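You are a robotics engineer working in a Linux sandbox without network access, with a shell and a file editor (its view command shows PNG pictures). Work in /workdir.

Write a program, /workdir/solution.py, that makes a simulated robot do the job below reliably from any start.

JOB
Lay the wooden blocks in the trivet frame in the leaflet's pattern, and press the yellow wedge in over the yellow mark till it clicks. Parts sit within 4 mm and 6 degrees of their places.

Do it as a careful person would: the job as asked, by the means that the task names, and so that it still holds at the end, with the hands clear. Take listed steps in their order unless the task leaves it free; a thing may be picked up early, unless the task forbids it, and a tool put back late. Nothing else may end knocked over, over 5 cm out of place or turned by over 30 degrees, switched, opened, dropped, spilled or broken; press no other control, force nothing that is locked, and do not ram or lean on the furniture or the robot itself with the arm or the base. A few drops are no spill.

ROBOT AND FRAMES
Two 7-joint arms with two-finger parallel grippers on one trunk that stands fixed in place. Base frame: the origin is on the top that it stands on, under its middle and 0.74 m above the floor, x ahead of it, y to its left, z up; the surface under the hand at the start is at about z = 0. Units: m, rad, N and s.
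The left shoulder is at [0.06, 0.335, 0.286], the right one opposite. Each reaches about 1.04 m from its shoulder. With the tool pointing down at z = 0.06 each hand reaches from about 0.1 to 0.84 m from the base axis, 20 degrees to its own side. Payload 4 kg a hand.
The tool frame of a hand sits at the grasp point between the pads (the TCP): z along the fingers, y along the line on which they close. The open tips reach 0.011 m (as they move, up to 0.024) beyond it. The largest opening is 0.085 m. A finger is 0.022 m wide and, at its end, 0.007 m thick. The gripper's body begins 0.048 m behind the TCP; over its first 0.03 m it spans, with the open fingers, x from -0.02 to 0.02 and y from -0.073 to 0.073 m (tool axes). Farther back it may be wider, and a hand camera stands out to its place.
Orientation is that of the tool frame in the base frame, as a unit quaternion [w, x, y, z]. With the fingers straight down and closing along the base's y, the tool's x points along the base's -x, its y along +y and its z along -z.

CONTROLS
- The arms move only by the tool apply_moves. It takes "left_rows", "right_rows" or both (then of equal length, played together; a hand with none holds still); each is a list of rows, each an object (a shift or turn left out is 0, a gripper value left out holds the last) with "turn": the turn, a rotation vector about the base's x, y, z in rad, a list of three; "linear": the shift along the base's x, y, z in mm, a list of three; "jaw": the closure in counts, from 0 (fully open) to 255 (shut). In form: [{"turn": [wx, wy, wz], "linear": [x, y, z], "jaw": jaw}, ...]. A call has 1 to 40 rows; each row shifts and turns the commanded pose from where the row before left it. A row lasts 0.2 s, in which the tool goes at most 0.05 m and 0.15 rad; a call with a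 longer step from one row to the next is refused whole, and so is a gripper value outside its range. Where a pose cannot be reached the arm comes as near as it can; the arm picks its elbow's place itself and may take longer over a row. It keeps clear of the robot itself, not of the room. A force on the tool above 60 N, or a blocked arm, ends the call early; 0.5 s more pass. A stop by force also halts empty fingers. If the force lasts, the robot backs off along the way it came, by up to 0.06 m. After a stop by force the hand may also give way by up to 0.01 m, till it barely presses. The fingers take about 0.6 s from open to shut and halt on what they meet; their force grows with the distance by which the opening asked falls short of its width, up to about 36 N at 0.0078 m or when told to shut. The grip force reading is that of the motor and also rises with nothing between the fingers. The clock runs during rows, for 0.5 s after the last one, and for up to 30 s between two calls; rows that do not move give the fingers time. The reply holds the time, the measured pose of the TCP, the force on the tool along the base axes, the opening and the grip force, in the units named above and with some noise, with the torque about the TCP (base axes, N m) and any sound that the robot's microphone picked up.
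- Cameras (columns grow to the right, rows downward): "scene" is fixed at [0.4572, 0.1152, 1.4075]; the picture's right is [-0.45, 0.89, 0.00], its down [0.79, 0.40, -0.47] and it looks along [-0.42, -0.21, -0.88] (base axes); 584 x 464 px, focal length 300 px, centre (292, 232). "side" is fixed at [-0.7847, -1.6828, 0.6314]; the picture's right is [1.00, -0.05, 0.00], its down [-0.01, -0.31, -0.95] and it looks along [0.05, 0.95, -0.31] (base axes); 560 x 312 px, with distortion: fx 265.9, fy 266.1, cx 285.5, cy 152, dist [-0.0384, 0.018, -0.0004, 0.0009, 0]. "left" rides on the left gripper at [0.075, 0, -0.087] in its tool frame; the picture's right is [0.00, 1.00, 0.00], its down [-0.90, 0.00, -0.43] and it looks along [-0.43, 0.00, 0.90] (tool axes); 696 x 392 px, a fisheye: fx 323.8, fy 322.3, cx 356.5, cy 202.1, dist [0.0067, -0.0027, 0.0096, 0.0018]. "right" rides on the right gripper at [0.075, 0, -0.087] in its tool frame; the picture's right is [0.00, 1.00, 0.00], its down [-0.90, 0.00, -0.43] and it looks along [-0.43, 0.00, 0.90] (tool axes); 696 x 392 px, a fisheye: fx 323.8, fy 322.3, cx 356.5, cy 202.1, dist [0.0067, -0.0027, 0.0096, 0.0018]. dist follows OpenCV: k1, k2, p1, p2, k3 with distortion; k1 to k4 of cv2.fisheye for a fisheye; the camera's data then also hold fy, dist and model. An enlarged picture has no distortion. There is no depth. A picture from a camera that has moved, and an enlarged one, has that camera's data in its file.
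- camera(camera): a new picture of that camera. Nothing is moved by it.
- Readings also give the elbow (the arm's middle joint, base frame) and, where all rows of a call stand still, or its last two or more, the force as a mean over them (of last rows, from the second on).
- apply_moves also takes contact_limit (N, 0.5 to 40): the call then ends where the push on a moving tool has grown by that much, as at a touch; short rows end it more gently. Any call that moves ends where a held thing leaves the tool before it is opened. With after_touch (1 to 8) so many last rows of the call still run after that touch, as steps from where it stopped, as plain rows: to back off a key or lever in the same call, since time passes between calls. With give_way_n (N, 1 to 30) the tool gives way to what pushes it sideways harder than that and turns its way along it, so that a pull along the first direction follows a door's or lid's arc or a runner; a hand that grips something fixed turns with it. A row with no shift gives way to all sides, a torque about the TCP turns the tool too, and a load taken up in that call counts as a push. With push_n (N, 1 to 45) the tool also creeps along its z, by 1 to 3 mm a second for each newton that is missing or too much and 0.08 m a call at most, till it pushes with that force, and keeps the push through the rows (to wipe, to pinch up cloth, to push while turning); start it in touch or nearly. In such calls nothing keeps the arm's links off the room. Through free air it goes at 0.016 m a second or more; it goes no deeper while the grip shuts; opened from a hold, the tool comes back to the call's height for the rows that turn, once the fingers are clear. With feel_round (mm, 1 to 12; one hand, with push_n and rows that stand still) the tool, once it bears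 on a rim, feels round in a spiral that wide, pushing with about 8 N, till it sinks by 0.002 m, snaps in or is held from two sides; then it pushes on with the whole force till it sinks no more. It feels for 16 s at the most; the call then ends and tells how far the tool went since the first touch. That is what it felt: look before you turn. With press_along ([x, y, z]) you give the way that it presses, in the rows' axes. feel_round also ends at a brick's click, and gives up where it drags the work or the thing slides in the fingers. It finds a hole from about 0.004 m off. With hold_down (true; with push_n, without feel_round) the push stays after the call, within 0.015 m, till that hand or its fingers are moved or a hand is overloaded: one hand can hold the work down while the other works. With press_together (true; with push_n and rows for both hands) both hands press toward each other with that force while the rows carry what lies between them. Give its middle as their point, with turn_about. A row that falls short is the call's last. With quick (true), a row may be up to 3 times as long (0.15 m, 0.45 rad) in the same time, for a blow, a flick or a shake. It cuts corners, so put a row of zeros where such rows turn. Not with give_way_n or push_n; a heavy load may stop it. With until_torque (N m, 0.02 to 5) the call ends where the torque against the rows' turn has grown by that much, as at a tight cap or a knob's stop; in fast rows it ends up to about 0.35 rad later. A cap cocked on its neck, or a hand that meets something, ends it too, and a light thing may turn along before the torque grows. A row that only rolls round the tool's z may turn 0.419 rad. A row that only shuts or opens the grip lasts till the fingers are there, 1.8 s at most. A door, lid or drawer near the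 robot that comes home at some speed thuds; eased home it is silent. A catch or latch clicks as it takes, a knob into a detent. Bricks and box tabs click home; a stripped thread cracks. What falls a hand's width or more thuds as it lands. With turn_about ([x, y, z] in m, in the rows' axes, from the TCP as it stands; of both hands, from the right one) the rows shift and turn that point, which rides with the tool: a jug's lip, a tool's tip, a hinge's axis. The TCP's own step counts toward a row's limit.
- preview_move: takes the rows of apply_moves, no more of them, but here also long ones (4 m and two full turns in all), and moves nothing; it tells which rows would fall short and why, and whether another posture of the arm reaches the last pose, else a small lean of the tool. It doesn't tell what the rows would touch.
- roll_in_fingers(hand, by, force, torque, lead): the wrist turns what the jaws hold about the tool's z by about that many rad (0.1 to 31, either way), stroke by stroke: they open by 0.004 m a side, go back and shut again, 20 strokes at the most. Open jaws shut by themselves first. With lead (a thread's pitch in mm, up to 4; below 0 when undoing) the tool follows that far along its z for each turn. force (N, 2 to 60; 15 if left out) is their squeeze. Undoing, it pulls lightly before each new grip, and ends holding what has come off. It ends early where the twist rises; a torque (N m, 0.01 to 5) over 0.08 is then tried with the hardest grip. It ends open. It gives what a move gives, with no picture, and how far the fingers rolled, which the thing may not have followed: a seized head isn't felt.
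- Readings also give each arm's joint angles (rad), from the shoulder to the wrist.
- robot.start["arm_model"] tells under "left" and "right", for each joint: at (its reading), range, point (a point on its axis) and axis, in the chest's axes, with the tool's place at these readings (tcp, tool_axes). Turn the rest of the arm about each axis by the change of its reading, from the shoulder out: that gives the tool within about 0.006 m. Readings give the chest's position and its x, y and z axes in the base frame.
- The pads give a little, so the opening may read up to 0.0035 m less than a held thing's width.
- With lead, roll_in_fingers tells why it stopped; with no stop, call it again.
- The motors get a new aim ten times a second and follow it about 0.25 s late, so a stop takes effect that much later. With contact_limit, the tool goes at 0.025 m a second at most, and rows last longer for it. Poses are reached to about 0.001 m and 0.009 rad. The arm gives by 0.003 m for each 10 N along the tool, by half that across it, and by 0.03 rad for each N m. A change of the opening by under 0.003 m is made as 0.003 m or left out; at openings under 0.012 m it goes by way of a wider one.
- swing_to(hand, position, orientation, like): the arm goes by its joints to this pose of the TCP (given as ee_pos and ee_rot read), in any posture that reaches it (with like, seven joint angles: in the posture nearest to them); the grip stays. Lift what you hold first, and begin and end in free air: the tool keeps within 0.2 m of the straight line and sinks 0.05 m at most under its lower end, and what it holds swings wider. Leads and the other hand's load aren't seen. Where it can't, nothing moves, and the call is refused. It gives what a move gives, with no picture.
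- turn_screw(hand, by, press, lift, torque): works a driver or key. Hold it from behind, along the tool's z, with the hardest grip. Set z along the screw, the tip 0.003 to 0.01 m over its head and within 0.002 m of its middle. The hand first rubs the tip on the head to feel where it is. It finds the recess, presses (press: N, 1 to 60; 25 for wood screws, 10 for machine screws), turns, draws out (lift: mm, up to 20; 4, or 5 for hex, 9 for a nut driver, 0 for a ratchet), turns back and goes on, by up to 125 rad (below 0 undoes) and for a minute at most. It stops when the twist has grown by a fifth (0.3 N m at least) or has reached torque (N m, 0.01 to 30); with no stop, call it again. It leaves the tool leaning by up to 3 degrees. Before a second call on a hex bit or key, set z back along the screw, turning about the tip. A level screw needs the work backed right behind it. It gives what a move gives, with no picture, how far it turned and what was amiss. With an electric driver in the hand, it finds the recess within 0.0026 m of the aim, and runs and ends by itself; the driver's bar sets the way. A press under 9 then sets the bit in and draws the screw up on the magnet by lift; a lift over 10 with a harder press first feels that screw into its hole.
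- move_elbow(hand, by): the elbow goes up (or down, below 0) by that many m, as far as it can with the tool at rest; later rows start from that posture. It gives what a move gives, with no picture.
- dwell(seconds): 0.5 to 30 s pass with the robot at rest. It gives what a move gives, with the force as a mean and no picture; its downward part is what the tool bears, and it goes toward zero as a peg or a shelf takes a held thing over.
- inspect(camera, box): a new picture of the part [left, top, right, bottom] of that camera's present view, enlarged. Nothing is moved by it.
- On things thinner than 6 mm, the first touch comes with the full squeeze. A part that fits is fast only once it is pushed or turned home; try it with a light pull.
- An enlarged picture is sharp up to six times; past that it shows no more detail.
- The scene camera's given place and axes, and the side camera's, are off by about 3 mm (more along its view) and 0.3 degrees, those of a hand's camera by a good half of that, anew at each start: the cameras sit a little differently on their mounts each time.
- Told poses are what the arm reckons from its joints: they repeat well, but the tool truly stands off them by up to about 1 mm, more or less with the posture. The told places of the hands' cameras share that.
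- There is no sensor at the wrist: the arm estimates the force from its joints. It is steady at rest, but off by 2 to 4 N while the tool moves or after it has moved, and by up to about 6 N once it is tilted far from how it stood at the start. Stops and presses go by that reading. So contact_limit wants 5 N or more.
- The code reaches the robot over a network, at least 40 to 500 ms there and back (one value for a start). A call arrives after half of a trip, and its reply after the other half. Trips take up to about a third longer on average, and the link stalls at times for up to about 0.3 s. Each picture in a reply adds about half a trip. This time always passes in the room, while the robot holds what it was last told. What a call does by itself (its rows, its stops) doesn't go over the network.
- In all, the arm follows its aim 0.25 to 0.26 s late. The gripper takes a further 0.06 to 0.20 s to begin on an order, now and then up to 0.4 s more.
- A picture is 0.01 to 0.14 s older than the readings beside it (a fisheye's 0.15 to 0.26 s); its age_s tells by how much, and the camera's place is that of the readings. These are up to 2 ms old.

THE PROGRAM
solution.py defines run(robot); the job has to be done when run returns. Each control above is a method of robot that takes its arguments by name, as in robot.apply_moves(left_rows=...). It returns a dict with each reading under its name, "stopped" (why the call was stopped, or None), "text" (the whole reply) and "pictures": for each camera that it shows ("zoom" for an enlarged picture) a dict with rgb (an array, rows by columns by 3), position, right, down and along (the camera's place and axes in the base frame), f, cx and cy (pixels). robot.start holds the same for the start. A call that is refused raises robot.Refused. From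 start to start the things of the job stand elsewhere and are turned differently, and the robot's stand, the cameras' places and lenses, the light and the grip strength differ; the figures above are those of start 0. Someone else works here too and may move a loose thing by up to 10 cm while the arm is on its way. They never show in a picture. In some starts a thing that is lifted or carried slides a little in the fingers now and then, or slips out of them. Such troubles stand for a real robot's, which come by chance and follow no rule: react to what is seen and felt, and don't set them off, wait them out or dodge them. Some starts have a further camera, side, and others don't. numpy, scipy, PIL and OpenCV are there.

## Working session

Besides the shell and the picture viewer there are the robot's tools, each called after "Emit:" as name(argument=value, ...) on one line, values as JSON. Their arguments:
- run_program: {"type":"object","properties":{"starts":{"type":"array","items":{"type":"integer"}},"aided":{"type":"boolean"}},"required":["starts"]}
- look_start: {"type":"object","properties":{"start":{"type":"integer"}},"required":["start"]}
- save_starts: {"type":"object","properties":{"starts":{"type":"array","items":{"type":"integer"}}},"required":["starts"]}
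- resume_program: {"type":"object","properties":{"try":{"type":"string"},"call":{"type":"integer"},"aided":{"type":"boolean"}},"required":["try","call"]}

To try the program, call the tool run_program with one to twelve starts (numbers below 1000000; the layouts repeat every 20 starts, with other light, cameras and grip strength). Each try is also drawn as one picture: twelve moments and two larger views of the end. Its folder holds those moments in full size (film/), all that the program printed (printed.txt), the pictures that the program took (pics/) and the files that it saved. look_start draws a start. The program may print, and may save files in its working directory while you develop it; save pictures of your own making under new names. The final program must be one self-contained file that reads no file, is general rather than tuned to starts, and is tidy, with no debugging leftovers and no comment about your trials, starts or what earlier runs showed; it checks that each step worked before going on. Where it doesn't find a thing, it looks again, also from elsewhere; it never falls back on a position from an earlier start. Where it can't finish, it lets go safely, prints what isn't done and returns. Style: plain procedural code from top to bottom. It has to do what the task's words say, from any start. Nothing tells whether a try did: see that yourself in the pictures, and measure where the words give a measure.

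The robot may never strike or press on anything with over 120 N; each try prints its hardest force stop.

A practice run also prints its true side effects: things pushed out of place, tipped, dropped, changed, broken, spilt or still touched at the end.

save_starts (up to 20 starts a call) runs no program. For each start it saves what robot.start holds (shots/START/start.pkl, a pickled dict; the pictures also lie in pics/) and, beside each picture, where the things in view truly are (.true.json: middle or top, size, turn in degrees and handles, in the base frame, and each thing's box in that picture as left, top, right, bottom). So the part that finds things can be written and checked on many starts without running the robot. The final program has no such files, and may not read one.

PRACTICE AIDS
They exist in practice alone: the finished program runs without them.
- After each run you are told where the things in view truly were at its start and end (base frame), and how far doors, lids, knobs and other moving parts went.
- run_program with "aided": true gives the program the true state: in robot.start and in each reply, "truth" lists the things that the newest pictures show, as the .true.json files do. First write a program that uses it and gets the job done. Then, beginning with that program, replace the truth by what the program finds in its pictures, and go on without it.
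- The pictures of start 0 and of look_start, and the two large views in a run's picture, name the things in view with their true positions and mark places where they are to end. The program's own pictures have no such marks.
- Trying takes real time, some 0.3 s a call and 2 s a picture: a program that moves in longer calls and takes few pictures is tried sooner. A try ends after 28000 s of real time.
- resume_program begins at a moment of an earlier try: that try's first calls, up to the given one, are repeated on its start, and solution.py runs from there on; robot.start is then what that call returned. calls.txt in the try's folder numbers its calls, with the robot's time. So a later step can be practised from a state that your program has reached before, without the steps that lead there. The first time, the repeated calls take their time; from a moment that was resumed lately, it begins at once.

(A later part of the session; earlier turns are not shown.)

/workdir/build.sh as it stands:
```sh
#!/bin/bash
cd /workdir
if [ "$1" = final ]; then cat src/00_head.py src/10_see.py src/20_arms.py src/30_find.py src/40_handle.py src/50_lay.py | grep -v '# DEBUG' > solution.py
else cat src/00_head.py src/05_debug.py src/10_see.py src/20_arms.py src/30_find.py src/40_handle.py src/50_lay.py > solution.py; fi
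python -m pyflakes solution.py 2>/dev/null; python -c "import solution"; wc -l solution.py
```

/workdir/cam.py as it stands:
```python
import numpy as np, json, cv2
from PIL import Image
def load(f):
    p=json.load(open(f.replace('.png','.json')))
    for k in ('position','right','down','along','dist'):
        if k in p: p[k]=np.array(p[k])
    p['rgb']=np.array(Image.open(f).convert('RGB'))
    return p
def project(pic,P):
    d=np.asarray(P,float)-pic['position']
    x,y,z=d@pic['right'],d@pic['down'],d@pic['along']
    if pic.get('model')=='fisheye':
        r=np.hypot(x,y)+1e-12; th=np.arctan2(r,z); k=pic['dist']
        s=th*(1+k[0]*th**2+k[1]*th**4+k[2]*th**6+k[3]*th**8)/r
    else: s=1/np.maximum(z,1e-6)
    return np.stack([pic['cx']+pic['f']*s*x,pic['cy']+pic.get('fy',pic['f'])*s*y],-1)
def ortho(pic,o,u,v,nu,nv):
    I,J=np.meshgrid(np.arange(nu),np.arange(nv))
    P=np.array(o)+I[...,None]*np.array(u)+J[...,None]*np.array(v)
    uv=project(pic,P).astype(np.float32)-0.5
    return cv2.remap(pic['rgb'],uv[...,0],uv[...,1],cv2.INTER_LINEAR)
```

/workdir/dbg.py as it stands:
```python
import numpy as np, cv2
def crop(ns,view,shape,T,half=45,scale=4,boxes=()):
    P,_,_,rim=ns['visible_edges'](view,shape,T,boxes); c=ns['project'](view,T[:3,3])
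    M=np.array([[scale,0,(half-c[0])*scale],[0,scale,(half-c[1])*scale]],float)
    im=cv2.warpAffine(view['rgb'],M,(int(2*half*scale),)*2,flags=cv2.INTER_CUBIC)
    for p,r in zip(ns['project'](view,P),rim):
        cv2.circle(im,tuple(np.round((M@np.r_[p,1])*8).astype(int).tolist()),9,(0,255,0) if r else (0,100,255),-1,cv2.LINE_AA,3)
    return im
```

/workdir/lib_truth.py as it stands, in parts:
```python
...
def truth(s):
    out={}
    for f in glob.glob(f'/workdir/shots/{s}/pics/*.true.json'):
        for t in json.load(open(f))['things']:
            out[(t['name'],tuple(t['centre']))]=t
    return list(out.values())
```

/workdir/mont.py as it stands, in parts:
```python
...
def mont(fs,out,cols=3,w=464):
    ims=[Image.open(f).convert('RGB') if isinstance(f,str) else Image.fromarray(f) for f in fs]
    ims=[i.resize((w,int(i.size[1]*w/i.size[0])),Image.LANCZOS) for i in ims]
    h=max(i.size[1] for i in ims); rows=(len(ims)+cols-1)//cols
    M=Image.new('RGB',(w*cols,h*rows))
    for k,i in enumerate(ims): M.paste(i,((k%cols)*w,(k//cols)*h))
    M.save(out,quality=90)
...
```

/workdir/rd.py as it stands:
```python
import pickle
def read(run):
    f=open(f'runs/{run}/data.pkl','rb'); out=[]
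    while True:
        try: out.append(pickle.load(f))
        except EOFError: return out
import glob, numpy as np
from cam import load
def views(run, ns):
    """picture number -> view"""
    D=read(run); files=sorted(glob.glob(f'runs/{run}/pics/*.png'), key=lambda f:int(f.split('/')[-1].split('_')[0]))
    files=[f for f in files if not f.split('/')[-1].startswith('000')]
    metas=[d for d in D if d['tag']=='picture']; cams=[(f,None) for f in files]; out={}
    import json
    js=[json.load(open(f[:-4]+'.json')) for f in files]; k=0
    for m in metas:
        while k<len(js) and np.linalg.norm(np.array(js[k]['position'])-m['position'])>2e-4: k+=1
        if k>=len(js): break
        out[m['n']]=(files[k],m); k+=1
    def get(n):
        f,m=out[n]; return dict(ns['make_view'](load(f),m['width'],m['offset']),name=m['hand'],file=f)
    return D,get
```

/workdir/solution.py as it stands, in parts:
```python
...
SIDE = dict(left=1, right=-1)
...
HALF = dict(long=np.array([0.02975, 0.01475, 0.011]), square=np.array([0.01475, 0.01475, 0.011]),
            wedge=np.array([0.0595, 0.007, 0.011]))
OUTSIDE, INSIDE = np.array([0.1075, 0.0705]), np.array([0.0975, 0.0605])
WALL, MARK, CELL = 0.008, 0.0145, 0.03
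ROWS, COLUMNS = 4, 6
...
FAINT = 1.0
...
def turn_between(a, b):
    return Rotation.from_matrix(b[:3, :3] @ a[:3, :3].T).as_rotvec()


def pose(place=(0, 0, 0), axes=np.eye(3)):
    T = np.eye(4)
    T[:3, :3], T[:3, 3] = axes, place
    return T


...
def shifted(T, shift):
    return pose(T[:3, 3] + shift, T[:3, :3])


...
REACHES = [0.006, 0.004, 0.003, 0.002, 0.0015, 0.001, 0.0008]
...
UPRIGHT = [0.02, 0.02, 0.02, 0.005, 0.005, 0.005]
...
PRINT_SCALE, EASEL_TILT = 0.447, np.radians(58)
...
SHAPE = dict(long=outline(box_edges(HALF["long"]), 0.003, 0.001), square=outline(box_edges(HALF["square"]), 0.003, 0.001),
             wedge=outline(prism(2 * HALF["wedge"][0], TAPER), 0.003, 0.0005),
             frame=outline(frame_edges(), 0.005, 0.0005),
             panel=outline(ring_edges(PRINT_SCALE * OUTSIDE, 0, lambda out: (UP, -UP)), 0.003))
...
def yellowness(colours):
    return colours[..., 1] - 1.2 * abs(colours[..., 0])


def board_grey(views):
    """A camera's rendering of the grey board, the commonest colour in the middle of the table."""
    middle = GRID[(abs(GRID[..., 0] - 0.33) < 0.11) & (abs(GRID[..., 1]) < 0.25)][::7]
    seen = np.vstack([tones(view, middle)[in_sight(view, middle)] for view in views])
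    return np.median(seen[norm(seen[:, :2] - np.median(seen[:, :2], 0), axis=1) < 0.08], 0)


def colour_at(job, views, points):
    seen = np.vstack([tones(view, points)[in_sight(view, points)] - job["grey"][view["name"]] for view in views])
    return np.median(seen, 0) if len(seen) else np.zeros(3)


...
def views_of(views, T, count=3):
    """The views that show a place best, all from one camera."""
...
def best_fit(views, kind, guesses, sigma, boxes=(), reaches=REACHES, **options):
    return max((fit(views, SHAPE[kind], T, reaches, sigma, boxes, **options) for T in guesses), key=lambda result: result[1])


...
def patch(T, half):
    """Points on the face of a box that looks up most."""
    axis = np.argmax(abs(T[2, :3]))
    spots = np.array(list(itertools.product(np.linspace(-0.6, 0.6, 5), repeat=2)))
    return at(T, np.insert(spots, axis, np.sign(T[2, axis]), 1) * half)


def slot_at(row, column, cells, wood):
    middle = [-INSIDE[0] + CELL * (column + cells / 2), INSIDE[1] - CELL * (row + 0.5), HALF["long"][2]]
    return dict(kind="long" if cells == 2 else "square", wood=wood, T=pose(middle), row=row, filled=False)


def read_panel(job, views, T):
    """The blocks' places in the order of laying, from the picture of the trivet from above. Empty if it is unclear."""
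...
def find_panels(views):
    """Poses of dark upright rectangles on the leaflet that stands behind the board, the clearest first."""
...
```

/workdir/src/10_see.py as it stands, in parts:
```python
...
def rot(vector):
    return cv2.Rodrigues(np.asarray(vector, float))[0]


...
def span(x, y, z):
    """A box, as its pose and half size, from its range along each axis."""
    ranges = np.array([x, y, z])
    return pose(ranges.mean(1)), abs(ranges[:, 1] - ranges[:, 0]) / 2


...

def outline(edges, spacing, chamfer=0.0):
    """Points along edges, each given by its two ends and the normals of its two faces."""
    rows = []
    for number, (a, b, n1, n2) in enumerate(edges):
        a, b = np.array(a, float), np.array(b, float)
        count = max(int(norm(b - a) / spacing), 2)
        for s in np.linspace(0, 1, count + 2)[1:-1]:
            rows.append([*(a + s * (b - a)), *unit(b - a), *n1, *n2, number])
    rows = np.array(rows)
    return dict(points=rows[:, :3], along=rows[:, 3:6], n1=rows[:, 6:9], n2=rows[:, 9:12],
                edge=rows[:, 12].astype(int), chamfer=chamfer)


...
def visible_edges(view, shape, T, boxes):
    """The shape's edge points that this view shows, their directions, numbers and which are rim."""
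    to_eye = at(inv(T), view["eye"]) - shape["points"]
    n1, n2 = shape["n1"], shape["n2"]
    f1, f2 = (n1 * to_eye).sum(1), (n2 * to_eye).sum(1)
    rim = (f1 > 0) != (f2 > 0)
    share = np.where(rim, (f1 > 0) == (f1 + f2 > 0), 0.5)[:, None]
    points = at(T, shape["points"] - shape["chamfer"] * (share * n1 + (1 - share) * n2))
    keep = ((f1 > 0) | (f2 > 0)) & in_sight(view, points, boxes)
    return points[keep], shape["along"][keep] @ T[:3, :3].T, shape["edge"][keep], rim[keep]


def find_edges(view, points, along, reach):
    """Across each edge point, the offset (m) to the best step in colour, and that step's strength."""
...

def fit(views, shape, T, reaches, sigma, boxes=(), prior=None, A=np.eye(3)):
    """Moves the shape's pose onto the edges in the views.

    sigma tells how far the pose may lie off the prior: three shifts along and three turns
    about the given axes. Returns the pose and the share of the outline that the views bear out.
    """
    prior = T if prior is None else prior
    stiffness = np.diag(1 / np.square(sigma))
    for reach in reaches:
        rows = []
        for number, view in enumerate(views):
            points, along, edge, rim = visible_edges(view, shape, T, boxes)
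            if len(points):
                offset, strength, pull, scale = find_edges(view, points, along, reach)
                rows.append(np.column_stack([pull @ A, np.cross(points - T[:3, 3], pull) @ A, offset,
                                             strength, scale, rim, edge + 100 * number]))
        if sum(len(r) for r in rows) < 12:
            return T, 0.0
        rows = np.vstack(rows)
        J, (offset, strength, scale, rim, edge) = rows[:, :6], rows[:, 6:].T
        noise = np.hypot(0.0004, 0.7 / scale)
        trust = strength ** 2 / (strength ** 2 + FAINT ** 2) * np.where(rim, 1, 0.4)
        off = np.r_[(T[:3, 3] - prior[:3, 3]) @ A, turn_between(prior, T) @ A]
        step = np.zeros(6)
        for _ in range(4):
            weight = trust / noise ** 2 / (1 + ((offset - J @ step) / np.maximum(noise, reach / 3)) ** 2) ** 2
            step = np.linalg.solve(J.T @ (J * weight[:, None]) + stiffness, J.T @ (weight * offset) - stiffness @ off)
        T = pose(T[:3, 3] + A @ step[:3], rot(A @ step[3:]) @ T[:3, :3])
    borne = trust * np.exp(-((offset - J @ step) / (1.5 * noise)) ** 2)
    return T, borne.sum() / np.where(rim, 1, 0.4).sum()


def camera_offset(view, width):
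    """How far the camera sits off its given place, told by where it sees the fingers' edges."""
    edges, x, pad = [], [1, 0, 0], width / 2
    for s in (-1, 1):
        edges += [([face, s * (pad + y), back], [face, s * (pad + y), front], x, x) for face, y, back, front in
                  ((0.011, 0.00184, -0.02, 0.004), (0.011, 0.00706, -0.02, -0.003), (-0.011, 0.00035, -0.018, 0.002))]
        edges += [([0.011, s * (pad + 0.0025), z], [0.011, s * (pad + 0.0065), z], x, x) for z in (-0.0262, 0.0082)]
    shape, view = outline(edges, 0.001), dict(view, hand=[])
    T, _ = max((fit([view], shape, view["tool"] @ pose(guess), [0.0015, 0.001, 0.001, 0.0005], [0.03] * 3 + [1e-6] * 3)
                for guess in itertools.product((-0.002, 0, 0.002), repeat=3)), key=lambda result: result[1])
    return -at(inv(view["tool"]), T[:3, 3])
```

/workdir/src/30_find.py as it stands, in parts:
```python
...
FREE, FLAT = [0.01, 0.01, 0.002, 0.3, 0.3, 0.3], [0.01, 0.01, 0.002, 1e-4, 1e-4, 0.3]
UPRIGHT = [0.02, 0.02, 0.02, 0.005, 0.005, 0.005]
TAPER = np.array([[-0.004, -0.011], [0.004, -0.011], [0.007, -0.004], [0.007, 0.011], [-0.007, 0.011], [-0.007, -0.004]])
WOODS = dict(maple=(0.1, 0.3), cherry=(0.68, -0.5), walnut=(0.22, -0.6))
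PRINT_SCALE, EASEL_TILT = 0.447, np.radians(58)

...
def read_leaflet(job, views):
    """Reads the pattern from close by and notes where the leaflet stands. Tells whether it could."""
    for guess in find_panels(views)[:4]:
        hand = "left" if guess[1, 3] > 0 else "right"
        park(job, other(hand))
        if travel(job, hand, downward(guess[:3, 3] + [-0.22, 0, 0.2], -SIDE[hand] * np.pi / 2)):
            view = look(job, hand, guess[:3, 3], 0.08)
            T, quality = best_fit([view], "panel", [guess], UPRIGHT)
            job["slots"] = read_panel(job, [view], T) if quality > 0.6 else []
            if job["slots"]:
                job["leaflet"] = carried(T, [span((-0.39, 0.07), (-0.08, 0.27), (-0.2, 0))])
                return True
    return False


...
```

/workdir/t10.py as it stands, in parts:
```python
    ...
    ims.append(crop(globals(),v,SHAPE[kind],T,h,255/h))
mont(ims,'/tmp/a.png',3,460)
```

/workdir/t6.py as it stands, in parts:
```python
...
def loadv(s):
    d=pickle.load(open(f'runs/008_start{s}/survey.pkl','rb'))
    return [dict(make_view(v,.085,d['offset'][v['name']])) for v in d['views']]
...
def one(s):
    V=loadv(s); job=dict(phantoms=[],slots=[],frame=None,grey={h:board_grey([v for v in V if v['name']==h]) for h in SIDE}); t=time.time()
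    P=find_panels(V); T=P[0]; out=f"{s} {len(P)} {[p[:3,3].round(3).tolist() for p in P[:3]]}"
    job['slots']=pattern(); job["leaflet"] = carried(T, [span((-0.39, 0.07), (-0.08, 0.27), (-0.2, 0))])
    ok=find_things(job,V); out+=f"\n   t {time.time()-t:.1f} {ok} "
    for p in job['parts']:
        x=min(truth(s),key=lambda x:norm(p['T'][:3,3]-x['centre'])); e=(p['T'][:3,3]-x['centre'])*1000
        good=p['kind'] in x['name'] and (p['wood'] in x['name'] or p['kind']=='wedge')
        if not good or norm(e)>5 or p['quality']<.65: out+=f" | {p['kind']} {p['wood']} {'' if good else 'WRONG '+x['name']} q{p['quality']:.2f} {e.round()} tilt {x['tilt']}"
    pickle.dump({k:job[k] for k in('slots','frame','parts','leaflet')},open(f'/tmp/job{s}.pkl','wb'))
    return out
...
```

View /tmp/c.png

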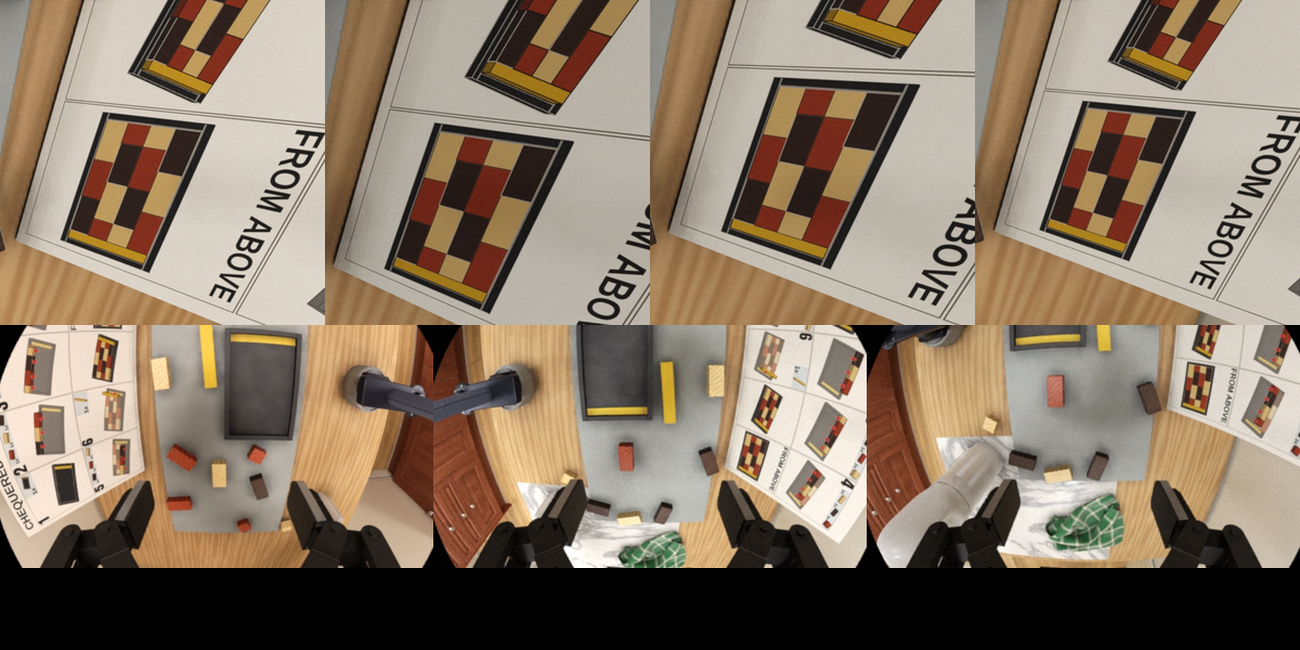

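```bash
cd /workdir && cat > t12.py <<'E'
from solution import *
from rd import *; from dbg import crop; from mont import mont
import sys
np.set_printoptions(precision=2,suppress=True,linewidth=150)
D,get=views('016_start37',globals())
V=[get(n) for n in range(3,10)]
job=dict(grey={h:board_grey([v for v in V if v['name']==h]) for h in SIDE})
P=find_panels(V); ims=[]
for k,g in enumerate(P[:4]):
    v=get(10+k); T,q=best_fit([v],'panel',[g],UPRIGHT); print(g[:3,3].round(3).tolist(),T[:3,3].round(3).tolist(),q,len(read_panel(job,[v],T)))
    ims.append(crop(globals(),v,SHAPE['panel'],T,v['rgb'].shape[0]/3,400/(v['rgb'].shape[0]/1.5)))
def printed(x, y, half):
    return colour_at(job, [v], patch(T @ pose([PRINT_SCALE * x, PRINT_SCALE * y, 0]), PRINT_SCALE * np.r_[half, 0]))
cells = np.array([[printed(*slot_at(row, column, 1, None)["T"][:2, 3], [0.012, 0.012]) for column in range(COLUMNS)] for row in range(ROWS)])
print(cells[0],yellowness(printed(INSIDE[0] - MARK / 2, 0, [0.004, 0.05])),yellowness(cells).max())
mont(ims[:2],'/tmp/a.png',2,400)
E
python t12.py
```

```text
[0.522, -0.15, 0.039] [0.52, -0.152, 0.046] 0.6468447974905122 0
[0.546, -0.148, -0.006] [0.555, -0.152, -0.018] 0.46605649775283614 0
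[0.542, -0.172, -0.0] [0.54, -0.172, -0.001] 0.4452311321073519 0
[0.518, -0.156, 0.044] [0.528, -0.156, 0.036] 0.6495318291346168 0
[[ 0.28  0.13 -1.51]
 [ 0.29  0.07 -1.49]
 [ 0.2   0.45 -0.07]
 [ 0.2   0.44 -0.06]
 [ 0.9   0.34 -1.13]
 [ 0.71  0.23 -0.92]] 1.0247939 0.20558666
```

View /tmp/a.png

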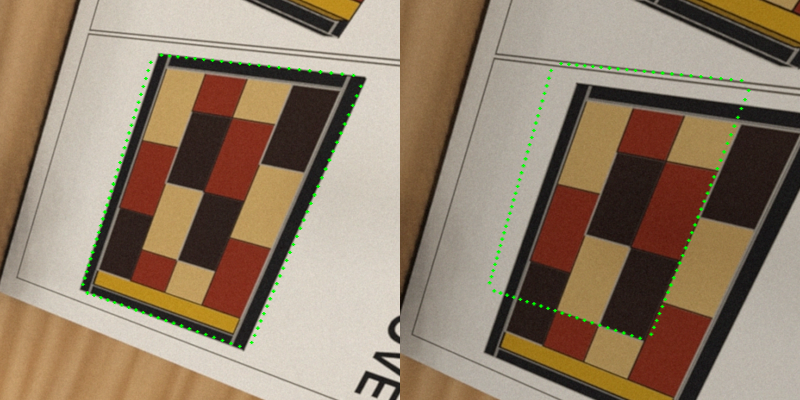

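```bash
cd /workdir && cat > t12.py <<'E'
from solution import *
from rd import *; from dbg import crop; from mont import mont
import sys
np.set_printoptions(precision=2,suppress=True,linewidth=150)
for run in ['016_start37','016_start36','016_start35','016_start25','016_start22','016_start20','014_start9','014_start13']:
    D,get=views(run,globals())
    V=[]; n=3
    while 'dist' in get(n): V.append(get(n)); n+=1
    job=dict(grey={h:board_grey([v for v in V if v['name']==h]) for h in SIDE})
    P=find_panels(V); out=run+' %d'%len(P)
    for k,g in enumerate(P[:4]):
        v=get(n+k)
        if 'dist' in v or (k and run!='016_start37'): break
        T,q=best_fit([v],'panel',[g],UPRIGHT)
        T2,q2=best_fit([v],'panel',[shifted(g,s) for s in 0.008*np.r_[np.zeros((1,3)),np.eye(3),-np.eye(3)]],[.02]*3+[.1]*3,reaches=[0.012,0.009]+REACHES)
        out+=' | %.2f %d -> %.2f %d %s %s'%(q,len(read_panel(job,[v],T)),q2,len(read_panel(job,[v],T2)),T2[:3,3].round(3).tolist(),np.degrees(turn_between(g,T2)).round(1).tolist())
    print(out)
E
python t12.py
```

```text
016_start37 4 | 0.65 0 -> 1.00 15 [0.521, -0.152, 0.045] [-0.3, -2.1, -2.6] | 0.47 0 -> 0.88 0 [0.58, -0.163, -0.044] [-0.9, -6.8, -3.4] | 0.45 0 -> 0.78 0 [0.563, -0.175, -0.023] [-5.7, -13.8, -5.6] | 0.65 0 -> 1.00 15 [0.522, -0.152, 0.045] [-0.1, -2.1, -2.7]
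016_start36 4 | 0.93 15 -> 1.00 15 [0.576, -0.197, 0.045] [-0.2, -1.7, -0.6]
016_start35 6 | 0.95 15 -> 1.00 15 [0.536, -0.21, 0.045] [0.3, -1.7, 0.5]
016_start25 3 | 0.93 15 -> 1.00 15 [0.583, -0.303, 0.045] [0.4, -1.8, 1.4]
016_start22 5 | 0.79 0 -> 1.00 15 [0.572, -0.236, 0.045] [-0.1, -1.6, 0.0]
016_start20 4 | 0.95 15 -> 1.00 15 [0.572, -0.193, 0.046] [0.3, -1.8, 0.5]
014_start9 7 | 0.78 15 -> 1.00 15 [0.572, -0.14, 0.045] [0.3, -1.7, 0.7]
014_start13 4 | 0.78 0 -> 1.00 15 [0.573, -0.244, 0.045] [-0.3, -1.7, -1.2]
```

```bash
cd /workdir && python - <<'E'
p='src/10_see.py'; s=open(p).read()
s=s.replace('''    """The shape's edge points that this view shows, their directions, numbers and which are rim."""''','''    """The shape's edge points that this view shows, their directions, outward normals and which are rim."""''')
s=s.replace('''    return points[keep], shape["along"][keep] @ T[:3, :3].T, shape["edge"][keep], rim[keep]''','''    outward = np.where((f1 > 0)[:, None], f1[:, None] * n2 - f2[:, None] * n1, f2[:, None] * n1 - f1[:, None] * n2)
    return points[keep], shape["along"][keep] @ T[:3, :3].T, outward[keep] @ T[:3, :3].T, rim[keep]''')
a=s.index('def fit('); b=s.index('def camera_offset')
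s=s[:a]+'''def fit(views, shape, T, reaches, sigma, boxes=(), A=np.eye(3)):
    """Moves the shape's pose onto the edges in the views.

    sigma tells how far the pose may lie off its first guess: three shifts along and three turns about the axes A.
    A seventh unknown takes up the blur that makes bright things look larger and dark things smaller.
    Returns the pose and the share of the outline that the views bear out.
    """
    guess, stiffness = T, np.diag(1 / np.square([*sigma, shape["swell"]]))
    for reach in reaches:
        rows = []
        for view in views:
            points, along, outward, rim = visible_edges(view, shape, T, boxes)
            if len(points):
                offset, strength, pull, scale = find_edges(view, points, along, reach)
                rows.append(np.column_stack([pull @ A, np.cross(points - T[:3, 3], pull) @ A,
                                             rim * np.sign((pull * outward).sum(1)), offset, strength, scale, rim]))
        if sum(len(r) for r in rows) < 12:
            return T, 0.0
        rows = np.vstack(rows)
        J, (offset, strength, scale, rim) = rows[:, :7], rows[:, 7:].T
        noise = np.hypot(0.0004, 0.7 / scale)
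        trust = strength ** 2 / (strength ** 2 + FAINT ** 2) * np.where(rim, 1, 0.4)
        off, step = np.r_[(T - guess)[:3, 3] @ A, turn_between(guess, T) @ A, 0], np.zeros(7)
        for _ in range(4):
            weight = trust / noise ** 2 / (1 + ((offset - J @ step) / np.maximum(noise, reach / 3)) ** 2) ** 2
            step = np.linalg.solve(J.T @ (J * weight[:, None]) + stiffness, J.T @ (weight * offset) - stiffness @ off)
        T = pose(T[:3, 3] + A @ step[:3], rot(A @ step[3:6]) @ T[:3, :3])
    borne = trust * np.exp(-((offset - J @ step) / (1.5 * noise)) ** 2)
    return T, borne.sum() / np.where(rim, 1, 0.4).sum()


'''+s[b:]
s=s.replace('def outline(edges, spacing, chamfer=0.0):','def outline(edges, spacing, chamfer=0.0, swell=1e-6):')
s=s.replace('''    for number, (a, b, n1, n2) in enumerate(edges):''','''    for a, b, n1, n2 in edges:''').replace('*n1, *n2, number])','*n1, *n2])')
s=s.replace('''n2=rows[:, 9:12],
                edge=rows[:, 12].astype(int), chamfer=chamfer)''','''n2=rows[:, 9:], chamfer=chamfer, swell=swell)''')
open(p,'w').write(s)
p='src/30_find.py'; s=open(p).read()
s=s.replace('np.radians(58)','np.radians(60)').replace('UPRIGHT = [0.02, 0.02, 0.02, 0.005, 0.005, 0.005]','UPRIGHT = [0.02, 0.02, 0.02, 0.03, 0.03, 0.03]')
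s=s.replace('''            T, quality = best_fit([view], "panel", [guess], UPRIGHT)
            job["slots"] = read_panel(job, [view], T) if quality > 0.6 else []''','''            guesses = [shifted(guess, shift) for shift in 0.008 * np.r_[np.eye(3), -np.eye(3)]]
            T, quality = best_fit([view], "panel", guesses, [0.02] * 3 + [0.1] * 3, reaches=[0.012, 0.009, *REACHES])
            job["slots"] = read_panel(job, [view], T) if quality > 0.75 else []''')
s=s.replace('span((-0.39, 0.07), (-0.08, 0.27), (-0.2, 0))','span((-0.39, 0.07), (-0.08, 0.27), (-0.2, 0.002))')
open(p,'w').write(s)
E
./build.sh; cat > t13.py <<'E'
from solution import *
import solution
from rd import *; from lib_truth import truth
import sys,re
from multiprocessing import Pool
cv2.setNumThreads(1)
def one(run):
    D,get=views(run,globals()); s=int(re.search(r'start(\d+)',run).group(1))%20; out=[]
    V=[]; n=3
    while 'dist' in get(n): V.append(get(n)); n+=1
    job=dict(grey={h:board_grey([v for v in V if v['name']==h]) for h in SIDE}); done=set()
    log={int(l.split()[1][1:]):l.split() for l in open(f'runs/{run}/log.txt') if ' examine ' in l}
    for d in D:
        if d['tag']!='examine': continue
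        kind=log[d['n']][3]; x=min(truth(s),key=lambda x:norm(d['T'][:3,3]-x['centre']))
        if norm(d['T'][:3,3]-x['centre'])>.006 or kind not in x['name'] or tuple(x['centre']) in done: continue
        done.add(tuple(x['centre'])); vs=[v for v in (get(d['n']-1),get(d['n'])) if 'dist' not in v]; r=[]
        for sw in SW:
            SHAPE[kind]['swell']=sw; T,q=fit(vs,SHAPE[kind],d['T'],REACHES[1:],FLAT if d['T'][2,:3].__abs__().max()>.999 else FREE); r.append([*((T[:3,3]-x['centre'])*1000),q])
        out.append((x['name'].split()[1],kind,np.array(r),colour_at(job,vs,patch(T,HALF[kind])),run))
    return out
SW=(1e-6,.0001,.0003,.001)
R=sum(Pool(2).map(one,['016_start36','016_start35','016_start25','016_start22','016_start20','014_start9','014_start13','011_start12']),[])
np.set_printoptions(precision=2,suppress=True,linewidth=150)
for w in ('maple','cherry','walnut','wedge'):
    for k in ('long','square','wedge'):
        A=np.array([r[2] for r in R if r[0]==w and r[1]==k])
        if len(A): print(w,k,len(A),'z',A[:,:,2].mean(0),A[:,:,2].std(0),'xy',np.sqrt((A[:,:,:2]**2).sum(2).mean(0)),'qmin',A[:,:,3].min(0))
    C=np.array([r[3] for r in R if r[0]==w]); print('   colour',C.min(0),C.mean(0),C.max(0))
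E
python t13.py
```

```text
1415 solution.py
maple long 24 z [0.67 0.84 0.9  0.91] [0.72 0.72 0.75 0.75] xy [1.01 1.11 1.16 1.17] qmin [0.74 0.75 0.75 0.75]
maple square 16 z [0.55 0.48 0.48 0.48] [0.96 1.03 1.15 1.18] xy [1.13 1.19 1.26 1.28] qmin [0.73 0.73 0.73 0.73]
   colour [ 0.11  0.21 -0.37] [0.16 0.36 0.22] [0.24 0.48 0.6 ]
cherry long 23 z [-0.21  0.24  0.53  0.59] [0.81 0.93 1.07 1.1 ] xy [1.11 1.15 1.21 1.22] qmin [0.74 0.76 0.76 0.75]
cherry square 16 z [0.06 0.29 0.46 0.49] [0.98 1.07 1.15 1.17] xy [1.36 1.31 1.29 1.26] qmin [0.43 0.43 0.43 0.43]
   colour [ 0.35  0.03 -1.36] [ 0.79  0.35 -0.85] [ 0.97  0.54 -0.12]
walnut long 31 z [-0.88 -0.11  0.23  0.27] [0.81 0.76 0.94 0.98] xy [1.37 1.18 1.26 1.29] qmin [0.69 0.73 0.75 0.74]
   colour [ 0.05 -0.   -1.68] [ 0.25  0.13 -0.99] [ 0.33  0.2  -0.04]
wedge wedge 6 z [-0.01 -0.1  -0.14 -0.15] [1.65 1.58 1.55 1.54] xy [1.83 1.76 1.74 1.74] qmin [0.51 0.51 0.51 0.51]
   colour [0.17 0.99 0.07] [0.2  1.24 0.23] [0.23 1.44 0.5 ]
```

```bash
cd /workdir && python - <<'E'
p='src/10_see.py'; s=open(p).read()
s=s.replace('''their directions, outward normals and which are rim."""''','''their directions and which of them are on its rim."""''')
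s=s.replace('''    outward = np.where((f1 > 0)[:, None], f1[:, None] * n2 - f2[:, None] * n1, f2[:, None] * n1 - f1[:, None] * n2)
    return points[keep], shape["along"][keep] @ T[:3, :3].T, outward[keep] @ T[:3, :3].T, rim[keep]''','''    return points[keep], shape["along"][keep] @ T[:3, :3].T, rim[keep]''')
s=s.replace('''    A seventh unknown takes up the blur that makes bright things look larger and dark things smaller.
''','').replace('np.square([*sigma, shape["swell"]])','np.square(sigma)').replace('points, along, outward, rim =','points, along, rim =')
s=s.replace('''                rows.append(np.column_stack([pull @ A, np.cross(points - T[:3, 3], pull) @ A,
                                             rim * np.sign((pull * outward).sum(1)), offset, strength, scale, rim]))''','''                rows.append(np.column_stack([pull @ A, np.cross(points - T[:3, 3], pull) @ A, offset, strength, scale, rim]))''')
s=s.replace('rows[:, :7], rows[:, 7:].T','rows[:, :6], rows[:, 6:].T').replace('turn_between(guess, T) @ A, 0], np.zeros(7)','turn_between(guess, T) @ A], np.zeros(6)').replace('step[3:6]','step[3:]')
s=s.replace(', swell=1e-6):','):').replace(', swell=swell)',')')
open(p,'w').write(s)
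E
sed -i 's/P,_,_,rim=/P,_,rim=/' dbg.py; ./build.sh; cat > t14.py <<'E'
from solution import *
from rd import *; from lib_truth import truth
import sys,re,pickle
from multiprocessing import Pool
def one(run):
    D,get=views(run,globals()); s=int(re.search(r'start(\d+)',run).group(1))%20; out=[]
    V=[]; n=3
    while 'dist' in get(n): V.append(get(n)); n+=1
    job=dict(grey={h:board_grey([v for v in V if v['name']==h]) for h in SIDE})
    log={int(l.split()[1][1:]):l.split() for l in open(f'runs/{run}/log.txt') if ' examine ' in l}
    def add(T,kind,vs,tag):
        x=min(truth(s),key=lambda x:norm(T[:3,3]-x['centre']))
        if norm(T[:3,3]-x['centre'])<.012 and kind in x['name'] and kind!='wedge': out.append((x['name'].split()[1],tag,colour_at(job,vs,patch(T,HALF[kind])),run))
    for d in D:
        if d['tag']=='examine': add(d['T'],log[d['n']][3],[v for v in (get(d['n']-1),get(d['n'])) if 'dist' not in v],'close')
    for d in [d for d in D if d['tag']=='survey'][:1]:
        for p in d['parts']: add(p['T'],p['kind'],views_of(V,p['T']),'far')
    return out
R=sum(Pool(2).map(one,['016_start36','016_start35','016_start25','016_start22','016_start20','014_start9','014_start13','011_start12']),[])
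import t6
for s in (0,2,5,9,12,15,16,17):
    V=t6.loadv(s); job=dict(grey={h:board_grey([v for v in V if v['name']==h]) for h in SIDE})
    for p in pickle.load(open(f'/tmp/job{s}.pkl','rb'))['parts']:
        if p['kind']!='wedge': R.append((p['wood'],'far',colour_at(job,views_of(V,p['T']),patch(p['T'],HALF[p['kind']])),s))
pickle.dump(R,open('/tmp/cols.pkl','wb'))
E
python t14.py; cat > t15.py <<'E'
import pickle,numpy as np
np.set_printoptions(precision=2,suppress=True,linewidth=150)
R=pickle.load(open('/tmp/cols.pkl','rb'))
TONES=np.array([[1, 0, 0], [-1, 1, 1], [0, -1, 0]])
WOODS=dict(maple=(1.5,1.27,.88),cherry=(.95,.39,.25),walnut=(.42,.31,.26))
def unlike(colour, wood):
    shade, glare = np.meshgrid(np.linspace(-1, 1, 41), np.linspace(0, 1, 41))
    light = (np.exp(shade)[..., None] * WOODS[wood]) ** 2.2 + glare[..., None] ** 2.2
    off = (np.log(light) / 2.2 @ TONES - colour) / [0.07, 0.06, 0.1]
    return np.sqrt(np.min((off ** 2).sum(-1) + (shade / 0.35) ** 2 + (glare / 0.4) ** 2))
for w in WOODS:
  for tag in('far','close'):
    C=[r for r in R if r[0]==w and r[1]==tag]; U=np.array([[unlike(r[2],k) for k in [w]+[k for k in WOODS if k!=w]] for r in C]); m=U[:,1:].min(1)-U[:,0]
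    print(w,tag,len(C),np.median([r[2] for r in C],0),'own',np.percentile(U[:,0],[50,90,100]),'margin',np.sort(m)[:4],C[m.argmin()][2:])
for c in([.04,-.01,-1],[0,0,0],[.04,.1,.42],[.3,.35,0],[.14,.02,-.7]): print(c,[round(unlike(np.array(c),k),1) for k in WOODS])
E
python t15.py
```

```text
1412 solution.py
maple far 80 [0.11 0.26 0.38] own [1.67 2.47 4.29] margin [0.5  1.63 1.65 2.17] (array([-0.05, -0.01,  0.43], dtype=float32), 0)
maple close 40 [0.16 0.37 0.23] own [0.92 1.36 2.8 ] margin [2.82 2.97 3.22 3.64] (array([ 0.25,  0.48, -0.37], dtype=float32), '016_start22')
cherry far 80 [ 0.75  0.34 -0.53] own [1.56 2.08 2.98] margin [1.8  1.87 2.03 2.15] (array([ 0.49,  0.15, -0.18], dtype=float32), 17)
cherry close 84 [ 0.81  0.35 -0.86] own [0.64 1.42 2.18] margin [0.92 1.46 1.65 2.6 ] (array([ 0.38,  0.11, -0.4 ], dtype=float32), '014_start13')
walnut far 64 [ 0.24  0.11 -0.71] own [1.06 1.92 2.71] margin [-0.03  0.02  0.09  0.2 ] (array([ 0.14,  0.06, -0.  ], dtype=float32), '016_start25')
walnut close 32 [ 0.26  0.13 -1.02] own [0.83 1.36 2.26] margin [0.63 0.84 1.11 1.34] (array([ 0.05, -0.  , -0.04], dtype=float32), '016_start22')
[0.04, -0.01, -1] [np.float64(6.4), np.float64(4.1), np.float64(1.9)]
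[0, 0, 0] [np.float64(3.5), np.float64(3.2), np.float64(2.4)]
[0.04, 0.1, 0.42] [np.float64(2.9), np.float64(5.1), np.float64(4.5)]
[0.3, 0.35, 0] [np.float64(2.0), np.float64(5.4), np.float64(4.4)]
[0.14, 0.02, -0.7] [np.float64(4.4), np.float64(2.8), np.float64(1.2)]
```

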